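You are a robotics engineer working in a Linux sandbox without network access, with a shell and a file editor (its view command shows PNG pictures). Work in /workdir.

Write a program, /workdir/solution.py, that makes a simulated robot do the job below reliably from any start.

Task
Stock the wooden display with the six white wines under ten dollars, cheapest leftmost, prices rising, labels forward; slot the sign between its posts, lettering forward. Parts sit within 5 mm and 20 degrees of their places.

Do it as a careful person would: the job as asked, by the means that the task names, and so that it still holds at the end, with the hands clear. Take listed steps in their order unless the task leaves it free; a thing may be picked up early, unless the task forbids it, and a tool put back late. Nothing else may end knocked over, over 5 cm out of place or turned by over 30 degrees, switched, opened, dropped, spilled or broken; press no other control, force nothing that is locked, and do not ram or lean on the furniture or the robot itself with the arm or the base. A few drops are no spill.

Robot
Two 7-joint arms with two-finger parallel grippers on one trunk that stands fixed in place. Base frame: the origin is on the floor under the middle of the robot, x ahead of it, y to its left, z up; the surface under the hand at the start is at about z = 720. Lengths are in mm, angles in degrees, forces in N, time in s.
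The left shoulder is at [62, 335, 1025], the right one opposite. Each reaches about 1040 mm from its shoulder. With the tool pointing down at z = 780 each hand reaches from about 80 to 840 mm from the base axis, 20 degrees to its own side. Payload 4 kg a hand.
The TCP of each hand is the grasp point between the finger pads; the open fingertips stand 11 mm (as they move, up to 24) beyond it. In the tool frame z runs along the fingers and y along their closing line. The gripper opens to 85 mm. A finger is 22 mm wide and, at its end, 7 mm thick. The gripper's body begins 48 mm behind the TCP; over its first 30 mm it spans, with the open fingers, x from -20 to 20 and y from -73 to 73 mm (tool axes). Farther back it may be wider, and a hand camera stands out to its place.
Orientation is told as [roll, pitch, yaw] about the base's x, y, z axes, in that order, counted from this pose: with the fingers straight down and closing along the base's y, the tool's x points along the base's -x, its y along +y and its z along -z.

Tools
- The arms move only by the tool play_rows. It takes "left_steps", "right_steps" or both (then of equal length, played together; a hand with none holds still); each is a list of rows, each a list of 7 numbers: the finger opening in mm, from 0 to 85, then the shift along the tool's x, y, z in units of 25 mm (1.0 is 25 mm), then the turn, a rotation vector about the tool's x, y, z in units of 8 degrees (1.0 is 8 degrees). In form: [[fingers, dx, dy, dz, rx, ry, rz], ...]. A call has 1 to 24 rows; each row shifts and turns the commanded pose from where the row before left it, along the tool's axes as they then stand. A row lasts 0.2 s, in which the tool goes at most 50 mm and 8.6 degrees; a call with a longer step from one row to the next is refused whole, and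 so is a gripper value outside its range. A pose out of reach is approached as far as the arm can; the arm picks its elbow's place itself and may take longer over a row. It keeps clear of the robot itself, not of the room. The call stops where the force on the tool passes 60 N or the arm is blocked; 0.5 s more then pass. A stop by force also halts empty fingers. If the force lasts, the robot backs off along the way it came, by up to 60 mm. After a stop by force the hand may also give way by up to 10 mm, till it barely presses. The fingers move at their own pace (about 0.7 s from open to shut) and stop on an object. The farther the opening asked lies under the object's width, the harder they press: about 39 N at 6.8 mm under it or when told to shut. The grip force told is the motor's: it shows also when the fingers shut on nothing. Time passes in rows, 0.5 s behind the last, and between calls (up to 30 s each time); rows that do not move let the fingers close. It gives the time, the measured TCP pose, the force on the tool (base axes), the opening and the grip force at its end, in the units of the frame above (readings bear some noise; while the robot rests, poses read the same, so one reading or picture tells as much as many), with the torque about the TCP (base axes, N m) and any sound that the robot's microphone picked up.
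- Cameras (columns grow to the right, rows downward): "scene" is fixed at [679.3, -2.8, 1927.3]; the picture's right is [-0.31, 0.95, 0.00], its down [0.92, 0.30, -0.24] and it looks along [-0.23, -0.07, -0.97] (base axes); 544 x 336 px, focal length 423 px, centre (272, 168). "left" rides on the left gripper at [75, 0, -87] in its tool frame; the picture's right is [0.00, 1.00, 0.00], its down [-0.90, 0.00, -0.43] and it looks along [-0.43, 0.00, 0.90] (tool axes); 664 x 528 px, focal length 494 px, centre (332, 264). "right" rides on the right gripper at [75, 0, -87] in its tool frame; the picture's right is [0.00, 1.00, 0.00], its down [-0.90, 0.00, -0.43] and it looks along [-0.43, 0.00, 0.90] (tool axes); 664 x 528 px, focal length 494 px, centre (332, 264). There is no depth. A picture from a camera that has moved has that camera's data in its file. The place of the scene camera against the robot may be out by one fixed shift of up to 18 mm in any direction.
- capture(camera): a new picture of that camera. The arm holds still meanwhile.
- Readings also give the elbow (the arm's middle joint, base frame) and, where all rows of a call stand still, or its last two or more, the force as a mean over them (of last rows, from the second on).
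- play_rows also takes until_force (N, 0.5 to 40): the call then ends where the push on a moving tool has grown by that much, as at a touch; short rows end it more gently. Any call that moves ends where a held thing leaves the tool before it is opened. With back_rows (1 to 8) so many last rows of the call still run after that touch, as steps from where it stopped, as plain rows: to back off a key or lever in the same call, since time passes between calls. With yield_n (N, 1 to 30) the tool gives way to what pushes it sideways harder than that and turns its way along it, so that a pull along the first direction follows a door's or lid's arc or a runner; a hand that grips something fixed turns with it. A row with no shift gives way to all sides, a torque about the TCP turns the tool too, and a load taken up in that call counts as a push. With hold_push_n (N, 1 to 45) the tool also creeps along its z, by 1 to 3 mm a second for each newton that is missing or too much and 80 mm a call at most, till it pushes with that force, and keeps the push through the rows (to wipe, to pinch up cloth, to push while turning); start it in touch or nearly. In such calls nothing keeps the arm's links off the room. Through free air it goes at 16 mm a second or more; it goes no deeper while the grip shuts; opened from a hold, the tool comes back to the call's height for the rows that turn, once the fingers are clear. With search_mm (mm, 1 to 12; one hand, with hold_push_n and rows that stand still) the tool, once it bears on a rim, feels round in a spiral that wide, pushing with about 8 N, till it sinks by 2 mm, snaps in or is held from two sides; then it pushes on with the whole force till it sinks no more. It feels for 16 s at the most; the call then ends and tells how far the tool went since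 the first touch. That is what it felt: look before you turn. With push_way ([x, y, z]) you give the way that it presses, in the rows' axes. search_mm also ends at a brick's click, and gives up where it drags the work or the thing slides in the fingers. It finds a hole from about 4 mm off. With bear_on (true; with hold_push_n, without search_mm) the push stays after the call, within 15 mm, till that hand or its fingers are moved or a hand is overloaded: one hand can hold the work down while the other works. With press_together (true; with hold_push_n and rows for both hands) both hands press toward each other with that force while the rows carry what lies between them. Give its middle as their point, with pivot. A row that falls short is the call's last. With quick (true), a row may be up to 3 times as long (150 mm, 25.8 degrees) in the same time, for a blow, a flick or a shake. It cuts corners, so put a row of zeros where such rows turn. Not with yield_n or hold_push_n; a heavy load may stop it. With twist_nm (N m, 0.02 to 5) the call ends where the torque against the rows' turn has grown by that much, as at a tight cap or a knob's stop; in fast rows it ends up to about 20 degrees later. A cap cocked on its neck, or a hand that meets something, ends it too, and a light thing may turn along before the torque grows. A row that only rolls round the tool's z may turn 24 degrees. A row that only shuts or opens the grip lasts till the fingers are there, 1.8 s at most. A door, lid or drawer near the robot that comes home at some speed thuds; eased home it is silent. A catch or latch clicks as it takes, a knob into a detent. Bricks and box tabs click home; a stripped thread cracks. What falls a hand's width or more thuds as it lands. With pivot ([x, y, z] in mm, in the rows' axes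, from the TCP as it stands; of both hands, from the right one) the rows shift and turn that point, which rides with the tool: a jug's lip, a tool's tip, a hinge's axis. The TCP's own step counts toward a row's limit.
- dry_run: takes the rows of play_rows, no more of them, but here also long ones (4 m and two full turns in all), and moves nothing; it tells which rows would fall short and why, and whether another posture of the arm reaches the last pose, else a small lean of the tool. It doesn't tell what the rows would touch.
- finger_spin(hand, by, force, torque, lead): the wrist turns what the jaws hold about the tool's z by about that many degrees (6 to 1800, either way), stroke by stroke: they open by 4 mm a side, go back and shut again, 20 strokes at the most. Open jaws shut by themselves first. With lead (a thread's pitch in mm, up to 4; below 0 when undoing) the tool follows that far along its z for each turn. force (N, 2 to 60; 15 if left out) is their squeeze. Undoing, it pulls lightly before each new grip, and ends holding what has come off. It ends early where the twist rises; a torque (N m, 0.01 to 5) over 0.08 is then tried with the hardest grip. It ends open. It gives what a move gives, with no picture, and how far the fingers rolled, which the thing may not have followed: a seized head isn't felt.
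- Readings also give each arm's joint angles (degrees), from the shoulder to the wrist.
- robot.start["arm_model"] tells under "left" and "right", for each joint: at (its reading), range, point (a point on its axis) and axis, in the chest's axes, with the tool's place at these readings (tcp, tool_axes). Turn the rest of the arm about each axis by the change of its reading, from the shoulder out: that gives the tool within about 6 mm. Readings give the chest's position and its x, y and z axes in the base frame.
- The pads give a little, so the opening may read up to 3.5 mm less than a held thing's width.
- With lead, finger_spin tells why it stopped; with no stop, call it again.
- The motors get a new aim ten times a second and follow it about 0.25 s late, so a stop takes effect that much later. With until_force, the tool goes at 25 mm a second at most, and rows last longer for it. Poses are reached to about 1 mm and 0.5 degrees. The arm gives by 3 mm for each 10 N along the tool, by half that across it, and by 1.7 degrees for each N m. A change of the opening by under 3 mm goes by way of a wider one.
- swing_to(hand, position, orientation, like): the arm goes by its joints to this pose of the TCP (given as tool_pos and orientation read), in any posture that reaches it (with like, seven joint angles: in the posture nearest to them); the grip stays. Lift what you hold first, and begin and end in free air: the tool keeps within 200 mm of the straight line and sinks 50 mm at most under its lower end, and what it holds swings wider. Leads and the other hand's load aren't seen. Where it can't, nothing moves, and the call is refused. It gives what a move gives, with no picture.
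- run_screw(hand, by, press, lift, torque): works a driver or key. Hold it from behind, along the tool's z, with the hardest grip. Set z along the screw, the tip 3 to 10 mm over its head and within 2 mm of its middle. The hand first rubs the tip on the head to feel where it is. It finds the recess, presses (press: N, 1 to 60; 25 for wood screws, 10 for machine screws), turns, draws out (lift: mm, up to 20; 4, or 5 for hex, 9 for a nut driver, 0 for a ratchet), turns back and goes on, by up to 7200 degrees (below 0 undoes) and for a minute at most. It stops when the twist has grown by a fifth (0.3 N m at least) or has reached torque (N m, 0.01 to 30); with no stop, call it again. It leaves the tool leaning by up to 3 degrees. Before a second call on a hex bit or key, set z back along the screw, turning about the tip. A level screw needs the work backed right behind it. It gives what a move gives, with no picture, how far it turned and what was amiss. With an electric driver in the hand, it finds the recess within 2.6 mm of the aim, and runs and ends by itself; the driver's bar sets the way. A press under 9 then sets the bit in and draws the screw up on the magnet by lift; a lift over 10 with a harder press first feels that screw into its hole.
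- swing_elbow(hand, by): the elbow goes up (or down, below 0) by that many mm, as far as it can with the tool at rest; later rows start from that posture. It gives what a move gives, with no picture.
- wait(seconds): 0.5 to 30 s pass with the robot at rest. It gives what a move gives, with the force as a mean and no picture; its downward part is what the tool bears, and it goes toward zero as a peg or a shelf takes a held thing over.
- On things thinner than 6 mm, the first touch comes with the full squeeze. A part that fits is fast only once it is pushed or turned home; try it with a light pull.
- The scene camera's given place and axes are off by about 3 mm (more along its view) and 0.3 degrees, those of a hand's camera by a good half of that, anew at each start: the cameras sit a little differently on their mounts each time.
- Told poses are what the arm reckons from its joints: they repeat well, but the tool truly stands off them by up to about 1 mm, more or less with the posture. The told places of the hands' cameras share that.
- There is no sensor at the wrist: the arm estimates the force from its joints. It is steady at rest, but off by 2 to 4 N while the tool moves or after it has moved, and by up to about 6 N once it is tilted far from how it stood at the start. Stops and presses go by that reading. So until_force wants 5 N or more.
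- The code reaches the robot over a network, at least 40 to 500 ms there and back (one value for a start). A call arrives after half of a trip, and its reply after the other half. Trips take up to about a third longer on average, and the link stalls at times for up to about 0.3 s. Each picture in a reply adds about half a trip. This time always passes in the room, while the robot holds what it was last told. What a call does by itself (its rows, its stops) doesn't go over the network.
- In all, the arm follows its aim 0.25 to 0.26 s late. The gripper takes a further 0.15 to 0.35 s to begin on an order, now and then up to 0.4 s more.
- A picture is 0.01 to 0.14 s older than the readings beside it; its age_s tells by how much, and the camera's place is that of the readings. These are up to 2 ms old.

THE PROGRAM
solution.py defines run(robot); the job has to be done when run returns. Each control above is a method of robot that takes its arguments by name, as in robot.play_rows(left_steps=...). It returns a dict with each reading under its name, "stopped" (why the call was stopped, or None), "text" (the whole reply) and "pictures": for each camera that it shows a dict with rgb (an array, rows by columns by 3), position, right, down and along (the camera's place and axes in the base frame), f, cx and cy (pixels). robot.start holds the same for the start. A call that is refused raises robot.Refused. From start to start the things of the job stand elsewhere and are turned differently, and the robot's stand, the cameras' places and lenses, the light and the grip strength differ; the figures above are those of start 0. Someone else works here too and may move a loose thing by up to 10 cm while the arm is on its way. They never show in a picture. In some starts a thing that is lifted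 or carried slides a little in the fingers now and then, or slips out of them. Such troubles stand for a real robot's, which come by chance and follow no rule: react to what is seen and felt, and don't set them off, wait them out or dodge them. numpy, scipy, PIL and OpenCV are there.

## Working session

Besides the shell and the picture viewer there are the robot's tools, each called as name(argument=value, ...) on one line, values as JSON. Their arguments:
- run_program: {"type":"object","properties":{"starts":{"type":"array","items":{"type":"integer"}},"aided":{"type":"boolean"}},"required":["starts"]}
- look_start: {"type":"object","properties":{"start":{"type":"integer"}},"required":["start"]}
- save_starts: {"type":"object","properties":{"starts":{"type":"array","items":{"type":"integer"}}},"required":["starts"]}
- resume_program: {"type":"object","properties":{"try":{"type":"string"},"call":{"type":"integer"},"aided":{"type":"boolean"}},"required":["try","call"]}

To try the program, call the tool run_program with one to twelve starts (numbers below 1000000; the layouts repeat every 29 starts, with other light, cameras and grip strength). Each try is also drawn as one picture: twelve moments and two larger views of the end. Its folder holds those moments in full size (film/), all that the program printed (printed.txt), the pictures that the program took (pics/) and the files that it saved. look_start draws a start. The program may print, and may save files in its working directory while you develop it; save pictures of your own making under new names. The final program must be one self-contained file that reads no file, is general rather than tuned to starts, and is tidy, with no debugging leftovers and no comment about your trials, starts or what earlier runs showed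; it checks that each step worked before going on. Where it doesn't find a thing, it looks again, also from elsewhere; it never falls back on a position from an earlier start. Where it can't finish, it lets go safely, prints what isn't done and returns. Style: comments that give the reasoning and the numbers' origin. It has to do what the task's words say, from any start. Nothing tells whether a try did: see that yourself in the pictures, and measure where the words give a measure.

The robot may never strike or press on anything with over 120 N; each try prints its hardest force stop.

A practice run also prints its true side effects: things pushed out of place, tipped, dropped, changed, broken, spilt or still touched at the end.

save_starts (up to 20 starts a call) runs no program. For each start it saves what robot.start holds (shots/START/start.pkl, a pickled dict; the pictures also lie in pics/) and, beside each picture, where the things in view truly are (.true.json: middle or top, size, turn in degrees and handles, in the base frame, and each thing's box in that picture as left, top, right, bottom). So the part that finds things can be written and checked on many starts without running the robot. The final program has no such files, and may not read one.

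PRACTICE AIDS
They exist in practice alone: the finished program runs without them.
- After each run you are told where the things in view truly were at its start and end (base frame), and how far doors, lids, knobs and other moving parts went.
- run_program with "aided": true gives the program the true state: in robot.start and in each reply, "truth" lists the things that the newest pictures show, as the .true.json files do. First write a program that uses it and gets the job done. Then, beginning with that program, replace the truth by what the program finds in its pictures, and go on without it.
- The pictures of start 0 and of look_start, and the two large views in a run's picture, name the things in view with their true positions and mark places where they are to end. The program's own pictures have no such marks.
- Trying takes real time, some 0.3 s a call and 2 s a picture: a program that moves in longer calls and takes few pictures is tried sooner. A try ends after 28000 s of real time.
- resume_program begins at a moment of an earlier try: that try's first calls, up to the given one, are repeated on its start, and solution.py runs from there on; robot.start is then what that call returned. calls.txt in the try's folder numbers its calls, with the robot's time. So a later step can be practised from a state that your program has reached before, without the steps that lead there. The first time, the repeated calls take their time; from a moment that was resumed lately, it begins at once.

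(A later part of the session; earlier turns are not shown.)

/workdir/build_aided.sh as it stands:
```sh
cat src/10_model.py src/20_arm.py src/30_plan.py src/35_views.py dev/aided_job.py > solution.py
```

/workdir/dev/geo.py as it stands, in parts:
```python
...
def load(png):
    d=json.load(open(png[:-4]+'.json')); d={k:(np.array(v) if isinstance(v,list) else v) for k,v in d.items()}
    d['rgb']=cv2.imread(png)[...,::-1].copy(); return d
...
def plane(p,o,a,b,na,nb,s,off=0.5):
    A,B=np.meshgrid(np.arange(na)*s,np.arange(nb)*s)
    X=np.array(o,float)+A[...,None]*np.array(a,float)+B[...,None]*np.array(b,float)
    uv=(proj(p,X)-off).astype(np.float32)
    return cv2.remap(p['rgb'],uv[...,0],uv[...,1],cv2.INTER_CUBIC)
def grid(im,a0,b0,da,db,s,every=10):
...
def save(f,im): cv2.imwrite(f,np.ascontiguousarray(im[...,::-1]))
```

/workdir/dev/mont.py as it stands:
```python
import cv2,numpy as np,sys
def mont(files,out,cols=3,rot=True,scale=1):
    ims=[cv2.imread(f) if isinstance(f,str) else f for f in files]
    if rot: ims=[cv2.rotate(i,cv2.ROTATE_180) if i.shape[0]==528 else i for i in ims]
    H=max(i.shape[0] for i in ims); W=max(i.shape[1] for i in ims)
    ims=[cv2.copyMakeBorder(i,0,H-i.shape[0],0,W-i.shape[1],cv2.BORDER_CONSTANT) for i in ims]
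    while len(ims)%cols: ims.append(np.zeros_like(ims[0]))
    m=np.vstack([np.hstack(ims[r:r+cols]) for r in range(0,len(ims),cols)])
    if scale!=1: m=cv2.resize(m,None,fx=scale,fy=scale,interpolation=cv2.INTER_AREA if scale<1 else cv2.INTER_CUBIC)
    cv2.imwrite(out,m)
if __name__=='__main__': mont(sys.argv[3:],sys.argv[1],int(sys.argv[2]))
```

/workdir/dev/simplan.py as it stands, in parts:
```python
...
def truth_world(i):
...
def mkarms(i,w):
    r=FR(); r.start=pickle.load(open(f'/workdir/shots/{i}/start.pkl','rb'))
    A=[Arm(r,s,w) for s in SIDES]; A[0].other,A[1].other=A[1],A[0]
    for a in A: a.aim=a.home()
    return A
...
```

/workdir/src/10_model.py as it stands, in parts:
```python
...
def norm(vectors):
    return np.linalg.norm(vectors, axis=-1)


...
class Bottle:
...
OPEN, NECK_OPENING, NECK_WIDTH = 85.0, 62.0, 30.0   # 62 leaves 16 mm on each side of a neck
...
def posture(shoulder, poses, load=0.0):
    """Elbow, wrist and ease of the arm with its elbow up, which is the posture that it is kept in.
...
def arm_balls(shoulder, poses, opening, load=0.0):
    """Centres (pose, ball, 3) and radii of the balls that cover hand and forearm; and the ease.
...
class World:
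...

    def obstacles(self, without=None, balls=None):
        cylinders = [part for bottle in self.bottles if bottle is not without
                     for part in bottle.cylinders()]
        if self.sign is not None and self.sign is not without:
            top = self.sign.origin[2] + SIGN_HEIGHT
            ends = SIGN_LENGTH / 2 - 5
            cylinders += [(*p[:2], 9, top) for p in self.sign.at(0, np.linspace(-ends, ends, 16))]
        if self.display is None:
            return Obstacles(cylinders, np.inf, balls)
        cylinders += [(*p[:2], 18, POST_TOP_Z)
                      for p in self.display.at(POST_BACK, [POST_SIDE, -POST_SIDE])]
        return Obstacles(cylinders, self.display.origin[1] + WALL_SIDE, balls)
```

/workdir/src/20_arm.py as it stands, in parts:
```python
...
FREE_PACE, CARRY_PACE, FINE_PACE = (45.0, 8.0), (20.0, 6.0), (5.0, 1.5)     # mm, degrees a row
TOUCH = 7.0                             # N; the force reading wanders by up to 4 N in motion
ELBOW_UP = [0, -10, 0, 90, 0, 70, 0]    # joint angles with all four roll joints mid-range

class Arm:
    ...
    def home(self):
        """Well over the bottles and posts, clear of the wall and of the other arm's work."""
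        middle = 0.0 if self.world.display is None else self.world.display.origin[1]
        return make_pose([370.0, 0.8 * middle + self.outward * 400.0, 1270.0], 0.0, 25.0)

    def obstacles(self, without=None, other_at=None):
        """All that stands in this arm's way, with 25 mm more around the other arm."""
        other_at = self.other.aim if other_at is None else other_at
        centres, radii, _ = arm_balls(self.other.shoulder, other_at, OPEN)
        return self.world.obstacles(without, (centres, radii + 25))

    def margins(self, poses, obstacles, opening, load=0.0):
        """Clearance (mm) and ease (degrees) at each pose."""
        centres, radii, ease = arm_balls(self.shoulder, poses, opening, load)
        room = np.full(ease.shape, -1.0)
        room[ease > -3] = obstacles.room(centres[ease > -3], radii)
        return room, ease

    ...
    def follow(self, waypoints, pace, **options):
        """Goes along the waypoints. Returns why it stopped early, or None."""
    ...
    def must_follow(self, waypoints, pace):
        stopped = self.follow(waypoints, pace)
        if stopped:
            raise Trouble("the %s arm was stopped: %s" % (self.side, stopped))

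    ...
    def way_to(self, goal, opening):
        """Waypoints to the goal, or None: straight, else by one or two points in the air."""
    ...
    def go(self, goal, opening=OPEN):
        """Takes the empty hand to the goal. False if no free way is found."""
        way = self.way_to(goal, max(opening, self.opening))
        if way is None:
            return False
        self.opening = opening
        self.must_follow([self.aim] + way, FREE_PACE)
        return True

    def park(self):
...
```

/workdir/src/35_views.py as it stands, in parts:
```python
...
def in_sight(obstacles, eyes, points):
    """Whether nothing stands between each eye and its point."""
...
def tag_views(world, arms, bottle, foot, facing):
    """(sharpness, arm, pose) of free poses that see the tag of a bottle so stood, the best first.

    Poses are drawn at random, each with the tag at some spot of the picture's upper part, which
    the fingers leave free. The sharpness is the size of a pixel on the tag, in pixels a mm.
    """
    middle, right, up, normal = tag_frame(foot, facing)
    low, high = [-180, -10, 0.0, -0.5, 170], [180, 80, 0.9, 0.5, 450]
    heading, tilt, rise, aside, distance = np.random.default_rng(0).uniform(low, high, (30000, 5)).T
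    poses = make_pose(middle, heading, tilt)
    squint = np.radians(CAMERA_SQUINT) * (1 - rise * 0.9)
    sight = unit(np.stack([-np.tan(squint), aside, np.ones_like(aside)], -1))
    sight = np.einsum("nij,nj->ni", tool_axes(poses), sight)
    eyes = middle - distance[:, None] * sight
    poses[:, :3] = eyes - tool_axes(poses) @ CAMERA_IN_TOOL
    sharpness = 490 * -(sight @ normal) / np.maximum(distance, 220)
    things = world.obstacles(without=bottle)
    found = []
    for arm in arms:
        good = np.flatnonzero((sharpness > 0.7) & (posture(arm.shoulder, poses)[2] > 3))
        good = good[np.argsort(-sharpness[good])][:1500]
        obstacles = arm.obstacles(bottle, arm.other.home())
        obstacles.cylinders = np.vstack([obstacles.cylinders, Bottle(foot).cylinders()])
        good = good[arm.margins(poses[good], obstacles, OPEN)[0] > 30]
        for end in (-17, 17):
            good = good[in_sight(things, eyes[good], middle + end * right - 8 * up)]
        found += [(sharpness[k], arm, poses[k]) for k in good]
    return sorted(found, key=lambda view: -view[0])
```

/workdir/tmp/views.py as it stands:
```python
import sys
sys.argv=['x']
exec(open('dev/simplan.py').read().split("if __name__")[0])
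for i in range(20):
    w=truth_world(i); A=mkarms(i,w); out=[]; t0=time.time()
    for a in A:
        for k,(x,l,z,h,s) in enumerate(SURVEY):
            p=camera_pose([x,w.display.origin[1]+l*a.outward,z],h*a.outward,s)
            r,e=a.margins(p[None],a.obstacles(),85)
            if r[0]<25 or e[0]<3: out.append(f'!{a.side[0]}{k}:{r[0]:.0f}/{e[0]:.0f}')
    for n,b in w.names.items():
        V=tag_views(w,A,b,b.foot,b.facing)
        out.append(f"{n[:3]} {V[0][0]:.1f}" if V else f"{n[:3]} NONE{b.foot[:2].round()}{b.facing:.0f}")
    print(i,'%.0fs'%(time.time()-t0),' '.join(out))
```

```bash
cd /workdir; cat > tmp/dbg.py <<'EOF'
import sys
sys.argv=['x']
exec(open('dev/simplan.py').read().split("if __name__")[0])
from mont import mont
for i in (5,6,7,10,11,16):
    S=pickle.load(open(f'runs/011_start{i}/shots.pkl','rb'))
    done=[s[1][4:] for s in S if s[1].startswith('tag')]
    w=truth_world(i); A=mkarms(i,w); views=[]
    for n,b in w.names.items():
        V=tag_views(w,A,b,b.foot,b.facing)
        if V: views.append((V[0][1].side,V[0][2][3],n,V))
    print(i,done,'last',S[-1][3][S[-1][0]][0].round())
    for _,_,n,V in [v for v in sorted(views,key=lambda v:v[:2]) if v[2] not in done][:2]:
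        a,p=V[0][1:]; el,wr,e=posture(a.shoulder,p); print('   ',n,a.side,p.round(),'wrist',wr.round(),'elbow',el.round(),round(e))
mont([sorted(glob.glob(f'runs/011_start{i}/film/11_*'))[0] for i in (5,6,7,10,11,16)],'tmp/m.png',3,rot=False)
EOF
PYTHONPATH=dev python tmp/dbg.py
```

```text
Traceback (most recent call last):
  File "/workdir/tmp/dbg.py", line 3, in <module>
    exec(open('dev/simplan.py').read().split("if __name__")[0])
    ~~~~^^^^^^^^^^^^^^^^^^^^^^^^^^^^^^^^^^^^^^^^^^^^^^^^^^^^^^^
  File "<string>", line 3, in <module>
  File "<string>", line 4, in <module>
ModuleNotFoundError: No module named 'cv2'
```

View /workdir/tmp/m.png

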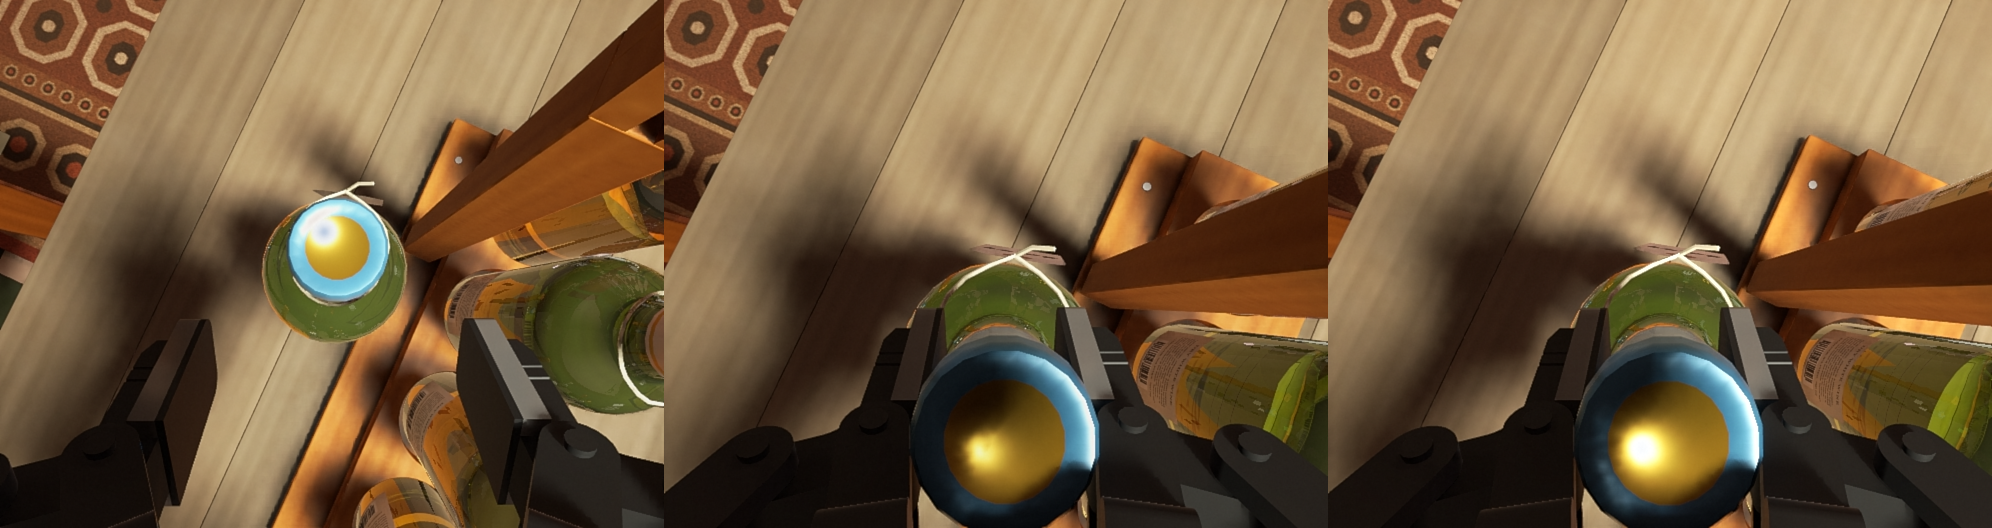

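```bash
cd /workdir; sed -i 's/^from mont import mont/sys.path.insert(0,"dev"); from mont import mont/' tmp/dbg.py; python tmp/dbg.py
```

```text
5 ['sauvi', 'riesl', 'semil'] last [516. 266. 962. 126.  15.   0.]
    gamay left [ 291. -506.  835.  -43.   79.    0.] wrist [  70. -298.  894.] elbow [  67.  -75. 1116.] 9
    musca left [ 268. -237.  861.  -22.   67.    0.] wrist [   5. -129.  981.] elbow [  20.   -4. 1270.] 3
6 ['semil'] last [ 501.  297.  997. -151.   -8.    0.]
    musca left [ 193. -295.  879.  -52.   58.    0.] wrist [  30.  -89. 1043.] elbow [  40.   44. 1328.] 4
    gamay left [ 241. -506.  835.  -43.   79.    0.] wrist [  20. -298.  894.] elbow [  35.  -75. 1116.] 6
7 ['musca'] last [ 137. -201.  931.  -58.   45.    0.]
    gamay left [ 182. -490.  881.  -50.   77.    0.] wrist [ -13. -259.  948.] elbow [  12.  -52. 1184.] 3
    semil left [406. 361. 991. 159.  -7.   0.] wrist [ 372.  374. 1299.] elbow [  95.  339. 1444.] 11
10 ['semil', 'pinot', 'cheni', 'musca'] last [ 175. -130.  920.  -52.   41.   -0.]
    gamay left [ 211. -378.  871.  -41.   64.    0.] wrist [   2. -194. 1005.] elbow [  23.  -12. 1261.] 3
    viogn left [ 204. -243.  891.  -40.   53.    0.] wrist [  13.  -84. 1076.] elbow [  32.   69. 1350.] 3
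11 ['riesl', 'semil', 'musca'] last [ 179. -132.  918.  -51.   41.    0.]
    gamay left [ 211. -378.  871.  -41.   64.    0.] wrist [   2. -194. 1005.] elbow [  21.  -11. 1260.] 4
    pinot left [489. 263. 992.   8.  -6.   0.] wrist [ 523.  268. 1300.] elbow [ 231.  310. 1408.] 37
16 ['riesl', 'semil', 'musca'] last [ 213. -219.  894.  -48.   54.    0.]
    gamay left [ 241. -456.  835.  -43.   79.    0.] wrist [  20. -248.  894.] elbow [  33.  -66. 1151.] 6
    viogn left [ 222. -362.  865.  -43.   65.    0.] wrist [  17. -169.  994.] elbow [  32.  -10. 1265.] 5
```

View /workdir/tmp/m.png

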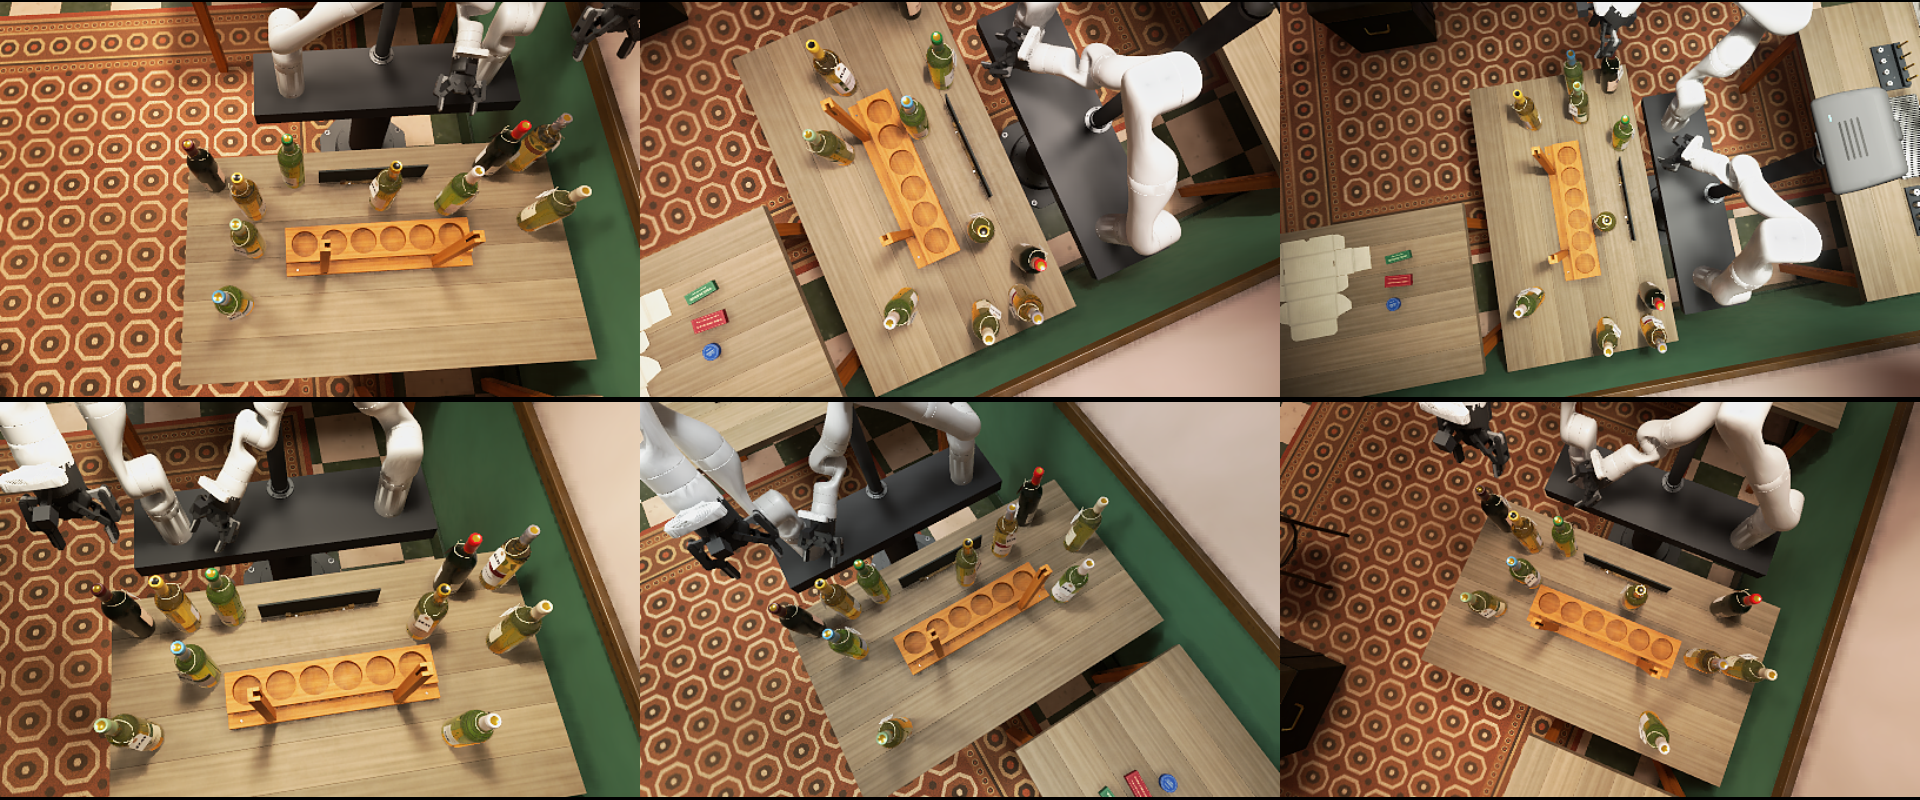

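```bash
cd /workdir; cat > tmp/dbg.py <<'EOF'
import sys; sys.path.insert(0,'dev')
from geo import *
ims=[]
for i in (6,7,16):
    p=load(sorted(glob.glob(f'runs/011_start{i}/pics/*_scene.png'))[1])
    ims.append(grid(plane(p,[300,500,740],[0,-1,0],[-1,0,0],620,330,1.6),500,300,-1,-1,1.6,100))
save('tmp/m.png',np.hstack(ims))
s=pickle.load(open('shots/6/start.pkl','rb')); print(s['arm_model']['left']['point'],s['arm_model']['left']['range'])
EOF
python tmp/dbg.py
```

```text
[[60.0, 330.0, -128.4], [62.0, 335.0, 0.0], [66.2, 340.2, 210.4], [64.9, 333.9, 420.8], [239.3, 230.9, 470.2], [329.4, 181.2, 495.3], [330.1, 180.8, 327.9]] [[-175.0, 175.0], [-126.0, 126.0], [-175.0, 175.0], [2.0, 145.0], [-175.0, 175.0], [-117.0, 117.0], [-175.0, 175.0]]
```

View /workdir/tmp/m.png

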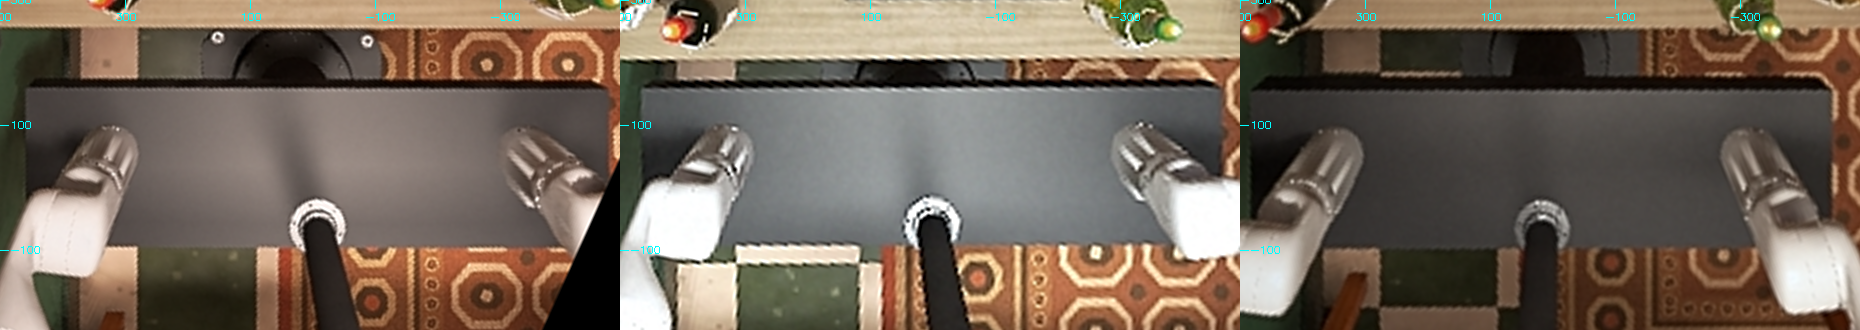

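```bash
cd /workdir; python - <<'EOF'
p='src/20_arm.py'; s=open(p).read()
a=s.index("    def obstacles(self"); b=s.index("    def margins(")
s=s[:a]+'''    def obstacles(self, without=None, other_at=None):
        """All that stands in this arm's way: the things, the robot's fixed parts, the other arm.

        The robot keeps its own distance from itself, so its parts count 25 mm thicker.
        """
        other_at = self.other.aim if other_at is None else other_at
        centres, radii, _ = arm_balls(self.other.shoulder, other_at, OPEN)
        fixed = [MAST, (*self.shoulder[:2], 72, 1200), (*self.other.shoulder[:2], 90, 1500)]
        return self.world.obstacles(without, fixed, (centres, radii + 25))

'''+s[b:]
s=s.replace("ELBOW_UP =","MAST = (-60, 0, 55, 3000)               # x, y, radius and top of the pole on the robot's trunk\nELBOW_UP =")
s=s.replace('''        """Takes the empty hand to the goal. False if no free way is found."""
        way = self.way_to(goal, max(opening, self.opening))
        if way is None:
            return False
        self.opening = opening
        self.must_follow([self.aim] + way, FREE_PACE)
        return True
''','''        """Takes the empty hand to the goal. False if no free way is found or the arm is stopped."""
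        way = self.way_to(goal, max(opening, self.opening))
        if way is None:
            return False
        self.opening = opening
        stopped = self.follow([self.aim] + way, FREE_PACE)
        if stopped:
            print("The %s arm was stopped at %s: %s" % (self.side, self.aim.round(), stopped))
        return not stopped
''')
open(p,'w').write(s)
p='src/10_model.py'; s=open(p).read()
s=s.replace('''    def obstacles(self, without=None, balls=None):
        cylinders = [part for bottle in self.bottles if bottle is not without
                     for part in bottle.cylinders()]''','''    def obstacles(self, without=None, more=(), balls=None):
        cylinders = [*more] + [part for bottle in self.bottles if bottle is not without
                               for part in bottle.cylinders()]''')
open(p,'w').write(s)
p='src/35_views.py'; s=open(p).read()
s=s.replace('''        good = np.flatnonzero((sharpness > 0.7) & (posture(arm.shoulder, poses)[2] > 3))
        good = good[np.argsort(-sharpness[good])][:1500]
        obstacles = arm.obstacles(bottle, arm.other.home())
        obstacles.cylinders = np.vstack([obstacles.cylinders, Bottle(foot).cylinders()])
        good = good[arm.margins(poses[good], obstacles, OPEN)[0] > 30]
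        for end in (-17, 17):
            good = good[in_sight(things, eyes[good], middle + end * right - 8 * up)]
        found += [(sharpness[k], arm, poses[k]) for k in good]
''','''        good = np.flatnonzero((sharpness > 0.7) & (posture(arm.shoulder, poses)[2] > 3))
        for end in (-17, 17):
            good = good[in_sight(things, eyes[good], middle + end * right - 8 * up)]
        obstacles = arm.obstacles(bottle, arm.other.home())
        obstacles.cylinders = np.vstack([obstacles.cylinders, Bottle(foot).cylinders()])
        room, ease = arm.margins(poses[good], obstacles, OPEN)
        worth = (np.minimum(sharpness[good], 1.5) + np.minimum(room, 60) / 150
                 + np.minimum(ease, 20) / 100 - norm(poses[good, :4] - arm.home()[:4]) / 2000)
        found += [(worth[k], arm, poses[good[k]]) for k in np.flatnonzero(room > 25)]
''')
open(p,'w').write(s)
EOF
sed -i 's/range(20)/(0,5,7,8,11,14,16)/' tmp/views.py; sed -i 's/{V\[0\]\[0\]:.1f}/{V[0][0]:.1f}{V[0][1].side[0]}{V[0][2][2]:.0f}/' tmp/views.py; python tmp/views.py; python dev/simplan.py 7 10 14 16 | sed 's/ c[0-9]*//g'; sh build_aided.sh
```

```text
0 6s pin 1.6l987 rie 1.9r932 che 1.7r981 cha 1.7l1011 sau 1.7l973 vio 1.8r998 mus 1.7r913 mer 1.4l991 gam 1.7r986 sem 1.8l994
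5 5s pin NONE[380. 409.]75 rie 0.9r996 che 1.4r984 cha 1.9r942 sau 1.8l991 vio 1.7r871 gam 1.8r986 mer 1.7l934 mus 1.8r947 sem 1.6l985
7 4s pin 1.6l987 rie 1.9r935 che 1.8r991 cha 1.6r953 sau 1.7l931 vio 1.4r978 mer 1.3l1033 sem 1.6l985 mus 1.6l940 gam 1.6r977
8 5s pin 1.7l987 rie 1.9r927 che 1.9r923 cha 1.8l981 sau 1.8l988 vio 1.7r982 mus 1.6r1001 mer 1.4l995 gam 1.3r1058 sem 1.8l994
11 7s pin 1.7l982 rie 1.7r915 che 1.9r927 cha 1.6l981 sau 1.4r994 vio 1.6r965 mus 1.7r1001 mer 1.6l995 gam 1.6r986 sem 1.8l994
14 6s pin 1.5l1027 rie 1.7r988 che 1.8r991 cha 1.8l991 sau 1.8l931 vio 1.7r981 mus 1.7r1001 mer 1.6l1021 sem 1.7l991 gam 1.5r1044
16 6s pin 1.7l991 rie 1.8r909 che 1.5r992 cha 1.8r922 sau 1.4r927 vio 1.6r986 mus 1.7r947 mer 1.5l1002 gam 1.7r986 sem 1.8l994
7 12s D5r t0 -90>80 | D4l t45 30>-71 | D3r t0 120>-59 | D0l t0 -15>-78 | D2r t0 -60>71 | D1r t15 -170>74
10 12s D4l t45 -55>22 | D3l t0 60>-80 | D0l t15 20>-74 | D5r t0 40>81 | D1r t30 -125>78 | S2r t0 -25>18 | D2r t45 -90>0
14 13s D5r t15 0>78 | D3l t0 -120>30 | D0l t0 0>-82 | D2r t30 -80>58 | D1l t15 -60>76 | S4l t0 -45>-11 | D4l t0 20>110
16 11s D0l t0 -105>15 | D3r t0 60>-15 | D2r t30 -65>60 | D5r t0 -35>-11 | D1r t15 -35>77 | S4l t45 -5>55 | D4r t15 105>-75
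```

run_program(starts=[16], aided=true)

```text
start 16: the program crashed; ended at 336 s after 216 calls; force stops 0; side effects: none; picture: runs/012_start16/film.png
truly, at the start (base frame, mm): pinot gris bottle middle [563.0, 324.0, 868.0], turned 150.0 degrees; riesling bottle middle [515.0, -358.0, 868.0], turned 158.0 degrees; chenin blanc bottle middle [666.0, -441.0, 868.0], turned 145.0 degrees; chardonnay bottle middle [447.0, 17.0, 868.0], turned -15.0 degrees; sauvignon blanc bottle middle [839.0, 239.0, 868.0], turned 30.0 degrees; viognier bottle middle [376.0, -414.0, 868.0], turned -114.0 degrees; chalkboard sign middle [365.0, -35.0, 773.0], turned -90.0 degrees; muscadet bottle middle [339.0, -283.0, 868.0], turned -114.0 degrees; merlot bottle middle [339.0, 344.0, 868.0], turned -76.0 degrees
truly, at the end (base frame, mm): pinot gris bottle middle [570.0, 190.0, 886.0], turned -91.0 degrees; riesling bottle middle [570.0, 100.0, 886.0], turned -90.0 degrees; chenin blanc bottle middle [569.0, 9.0, 886.0], turned -90.0 degrees; chardonnay bottle middle [571.0, -81.0, 886.0], turned -90.0 degrees; sauvignon blanc bottle middle [423.0, 205.0, 868.0], turned 90.0 degrees; viognier bottle middle [570.0, -260.0, 886.0], turned -90.0 degrees; chalkboard sign middle [365.0, -35.0, 773.0], turned -90.0 degrees; merlot bottle middle [339.0, 344.0, 868.0], turned -76.0 degrees; gamay bottle middle [340.0, -541.0, 868.0], turned -130.0 degrees
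The left arm was stopped at [ 371.  354. 1249.    5.   27.    2.]: stopped in row 8 (left hand): the arm was blocked (upper arm on something outside); the commanded pose is now the measured one
Traceback (most recent call last):
  File "solution.py", line 709, in run
    try: job(robot,shots,lambda *a:print(*a,file=LOG,flush=True))
         ~~~^^^^^^^^^^^^^^^^^^^^^^^^^^^^^^^^^^^^^^^^^^^^^^^^^^^^^
  File "solution.py", line 771, in job
    a.other.park()
    ~~~~~~~~~~~~^^
  File "solution.py", line 438, in park
    raise Trouble("the %s arm finds no free way back" % self.side)
<run_path>.Trouble: the left arm finds no free way back
```

```bash
cd /workdir; cat runs/012_start16/log.txt | cut -c1-150 | tail -42; tail -9 runs/012_start16/calls.txt; cat > dev/t_x.py <<'EOF'
def run(robot):
    s=robot.start
    print({k:s[k] for k in s if k.startswith('left')}); print(s['text'][:200])
    robot.capture(camera='scene')
EOF
cp dev/t_x.py solution.py
```

```text
pinot left [ 560.  319.  983. -105.    0.    0.] -> [ 575.  190. 1035.   15.    0.    0.]
   grip t 137.9 gap 29.4 Fz 1.1 el 32 dev [-0.1  0.1  0. ] dyaw -1 tilt 0 z [720.0, 1016.0] 
   lift t 139.7 gap 29.1 Fz -12.0 el 30  
   carried t 147.5 gap 29.1 Fz -11.5 el 39 dev [ 0.6 -0.3 -0.3] dyaw -1 tilt 0 z [771.0, 1067.0] 
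   try [0. 0.] [-1.7 -0.1] [-0.2  0.7] [0.3 0.2] 737.0
   down t 151.4 gap 29.1 Fz -9.0 el 40  
chard right [449.  23. 983.  60.   0.   0.] -> [ 575.  -80. 1035.  -15.    0.    0.]
   grip t 169.9 gap 29.1 Fz -0.1 el 65 dev [0. 0. 0.] dyaw 0 tilt 0 z [720.0, 1016.0] 
   lift t 173.0 gap 29.1 Fz -13.6 el 66  
   carried t 179.6 gap 29.1 Fz -13.6 el 47 dev [ 0.6 -0.1  0.3] dyaw -0 tilt 0 z [770.0, 1067.0] 
   try [0. 0.] [-2.2  4.1] [-0.2 -0.2] [0.5 0. ] 741.1
   down t 184.4 gap 29.1 Fz -10.4 el 88  
cheni right [ 663. -446.  983.  -65.   30.    0.] -> [ 575.   10. 1035.   60.   30.    0.]
   grip t 200.1 gap 29.1 Fz -0.6 el 71 dev [0. 0. 0.] dyaw 0 tilt 0 z [720.0, 1016.0] 
   lift t 204.3 gap 29.1 Fz -13.2 el 33  
   carried t 218.8 gap 29.1 Fz -13.1 el 71 dev [-0.2  0.5  0.2] dyaw 0 tilt 0 z [773.0, 1069.0] 
   try [0. 0.] [-0.3  0.7] [-0.7  0.3] [ 0.8 -0.2] 736.4
   down t 224.2 gap 29.1 Fz -7.9 el 70  
viogn right [ 381. -416.  983.  -35.    0.    0.] -> [ 575. -260. 1035.  -11.    0.    0.]
   grip t 240.3 gap 31.3 Fz -1.2 el 69 dev [0. 0. 0.] dyaw 0 tilt 0 z [720.0, 1016.0] 
   lift t 243.0 gap 30.7 Fz -12.3 el 63  
   carried t 252.3 gap 30.7 Fz -13.9 el 35 dev [-0.   0.7  0.4] dyaw -0 tilt 0 z [772.0, 1068.0] 
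   try [0. 0.] [-0.8  0.2] [ 0.3 -0.2] [0.8 0.3] 736.0
   down t 256.3 gap 30.7 Fz -12.6 el 84  
riesl right [ 513. -364.  983.  -35.   15.    0.] -> [ 575.  100. 1035.   77.   15.    0.]
   grip t 268.4 gap 29.4 Fz -0.6 el 58 dev [0. 0. 0.] dyaw 0 tilt 0 z [720.0, 1016.0] 
   lift t 272.0 gap 29.4 Fz -13.2 el 32  
   carried t 282.9 gap 29.4 Fz -13.8 el 44 dev [ 0.2  1.  -0.2] dyaw -0 tilt 0 z [769.0, 1065.0] 
   try [0. 0.] [-1.3  1.7] [-0.2 -0.3] [ 0.8 -1.7] 738.5
   down t 287.6 gap 29.4 Fz -10.5 el 72  
sauvi left [836. 244. 983.  -5.  45.   0.] -> [ 418.  205. 1035.   55.   45.    0.]
   grip t 308.3 gap 28.8 Fz -0.2 el 5 dev [0. 0. 0.] dyaw 0 tilt 0 z [720.0, 1016.0] 
   lift t 311.0 gap 28.8 Fz -12.2 el 7  
   carried t 323.9 gap 28.8 Fz -11.9 el 38 dev [-0.9  0.2 -1. ] dyaw -0 tilt 0 z [771.0, 1067.0] 
   try [0. 0.] [0.8 0. ] [-0.4 -0.4] [-0.8 -0.5] 721.2
   down t 328.4 gap 28.8 Fz -10.7 el 44  
sauvi right [418. 205. 983. 105.  15.   0.] -> [ 575. -170. 1035.  -75.   15.    0.]
208 323.9 s play_rows
209 324.0 s capture
210 324.8 s play_rows
211 325.5 s play_rows
212 328.4 s play_rows
213 330.0 s play_rows
214 332.1 s play_rows
215 332.1 s capture
216 335.8 s play_rows
```

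resume_program(try="012_start16", call=216, aided=true)

```text
start 16: the program ran to its end; ended at 336 s after 1 calls; force stops 0; side effects: none; picture: runs/013_start16/film.png
truly, at the start (base frame, mm): pinot gris bottle middle [563.0, 324.0, 868.0], turned 150.0 degrees; riesling bottle middle [515.0, -358.0, 868.0], turned 158.0 degrees; chenin blanc bottle middle [666.0, -441.0, 868.0], turned 145.0 degrees; chardonnay bottle middle [447.0, 17.0, 868.0], turned -15.0 degrees; sauvignon blanc bottle middle [839.0, 239.0, 868.0], turned 30.0 degrees; viognier bottle middle [376.0, -414.0, 868.0], turned -114.0 degrees; chalkboard sign middle [365.0, -35.0, 773.0], turned -90.0 degrees; muscadet bottle middle [339.0, -283.0, 868.0], turned -114.0 degrees; merlot bottle middle [339.0, 344.0, 868.0], turned -76.0 degrees
truly, at the end (base frame, mm): pinot gris bottle middle [570.0, 190.0, 886.0], turned -91.0 degrees; riesling bottle middle [570.0, 100.0, 886.0], turned -90.0 degrees; chenin blanc bottle middle [569.0, 9.0, 886.0], turned -90.0 degrees; chardonnay bottle middle [571.0, -81.0, 886.0], turned -90.0 degrees; sauvignon blanc bottle middle [423.0, 205.0, 868.0], turned 90.0 degrees; viognier bottle middle [570.0, -260.0, 886.0], turned -90.0 degrees; chalkboard sign middle [365.0, -35.0, 773.0], turned -90.0 degrees; merlot bottle middle [339.0, 344.0, 868.0], turned -76.0 degrees; gamay bottle middle [340.0, -541.0, 868.0], turned -130.0 degrees
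{'left_tool_pos': [371.2, 354.0, 1249.0], 'left_orientation': [-1.8, 26.7, -175.5], 'left_ft_force': [-1.4, -0.8, 1.8], 'left_torque': [0.09, -0.07, 0.11], 'left_finger_gap': 62.3, 'left_gripper_force': 0.1, 'left_joint angles': [79.3, -29.4, 32.8, 89.8, 37.7, 96.6, -41.9], 'left_elbow': [28.1, 531.0, 1392.9], "left joints allow a turn about the tool's z of": [230.0, -160.0]}
time_s: 335.8
left_tool_pos: [371.2, 354.0, 1249.0]
left_orientation: [-1.8, 26.7, -175.5]
left_ft_force: [-1.4, -0.8, 1.8]
left_torque: [0.09, -0.07, 0.11]
left_finger_gap: 62.3
left_gripper_force: 0
```

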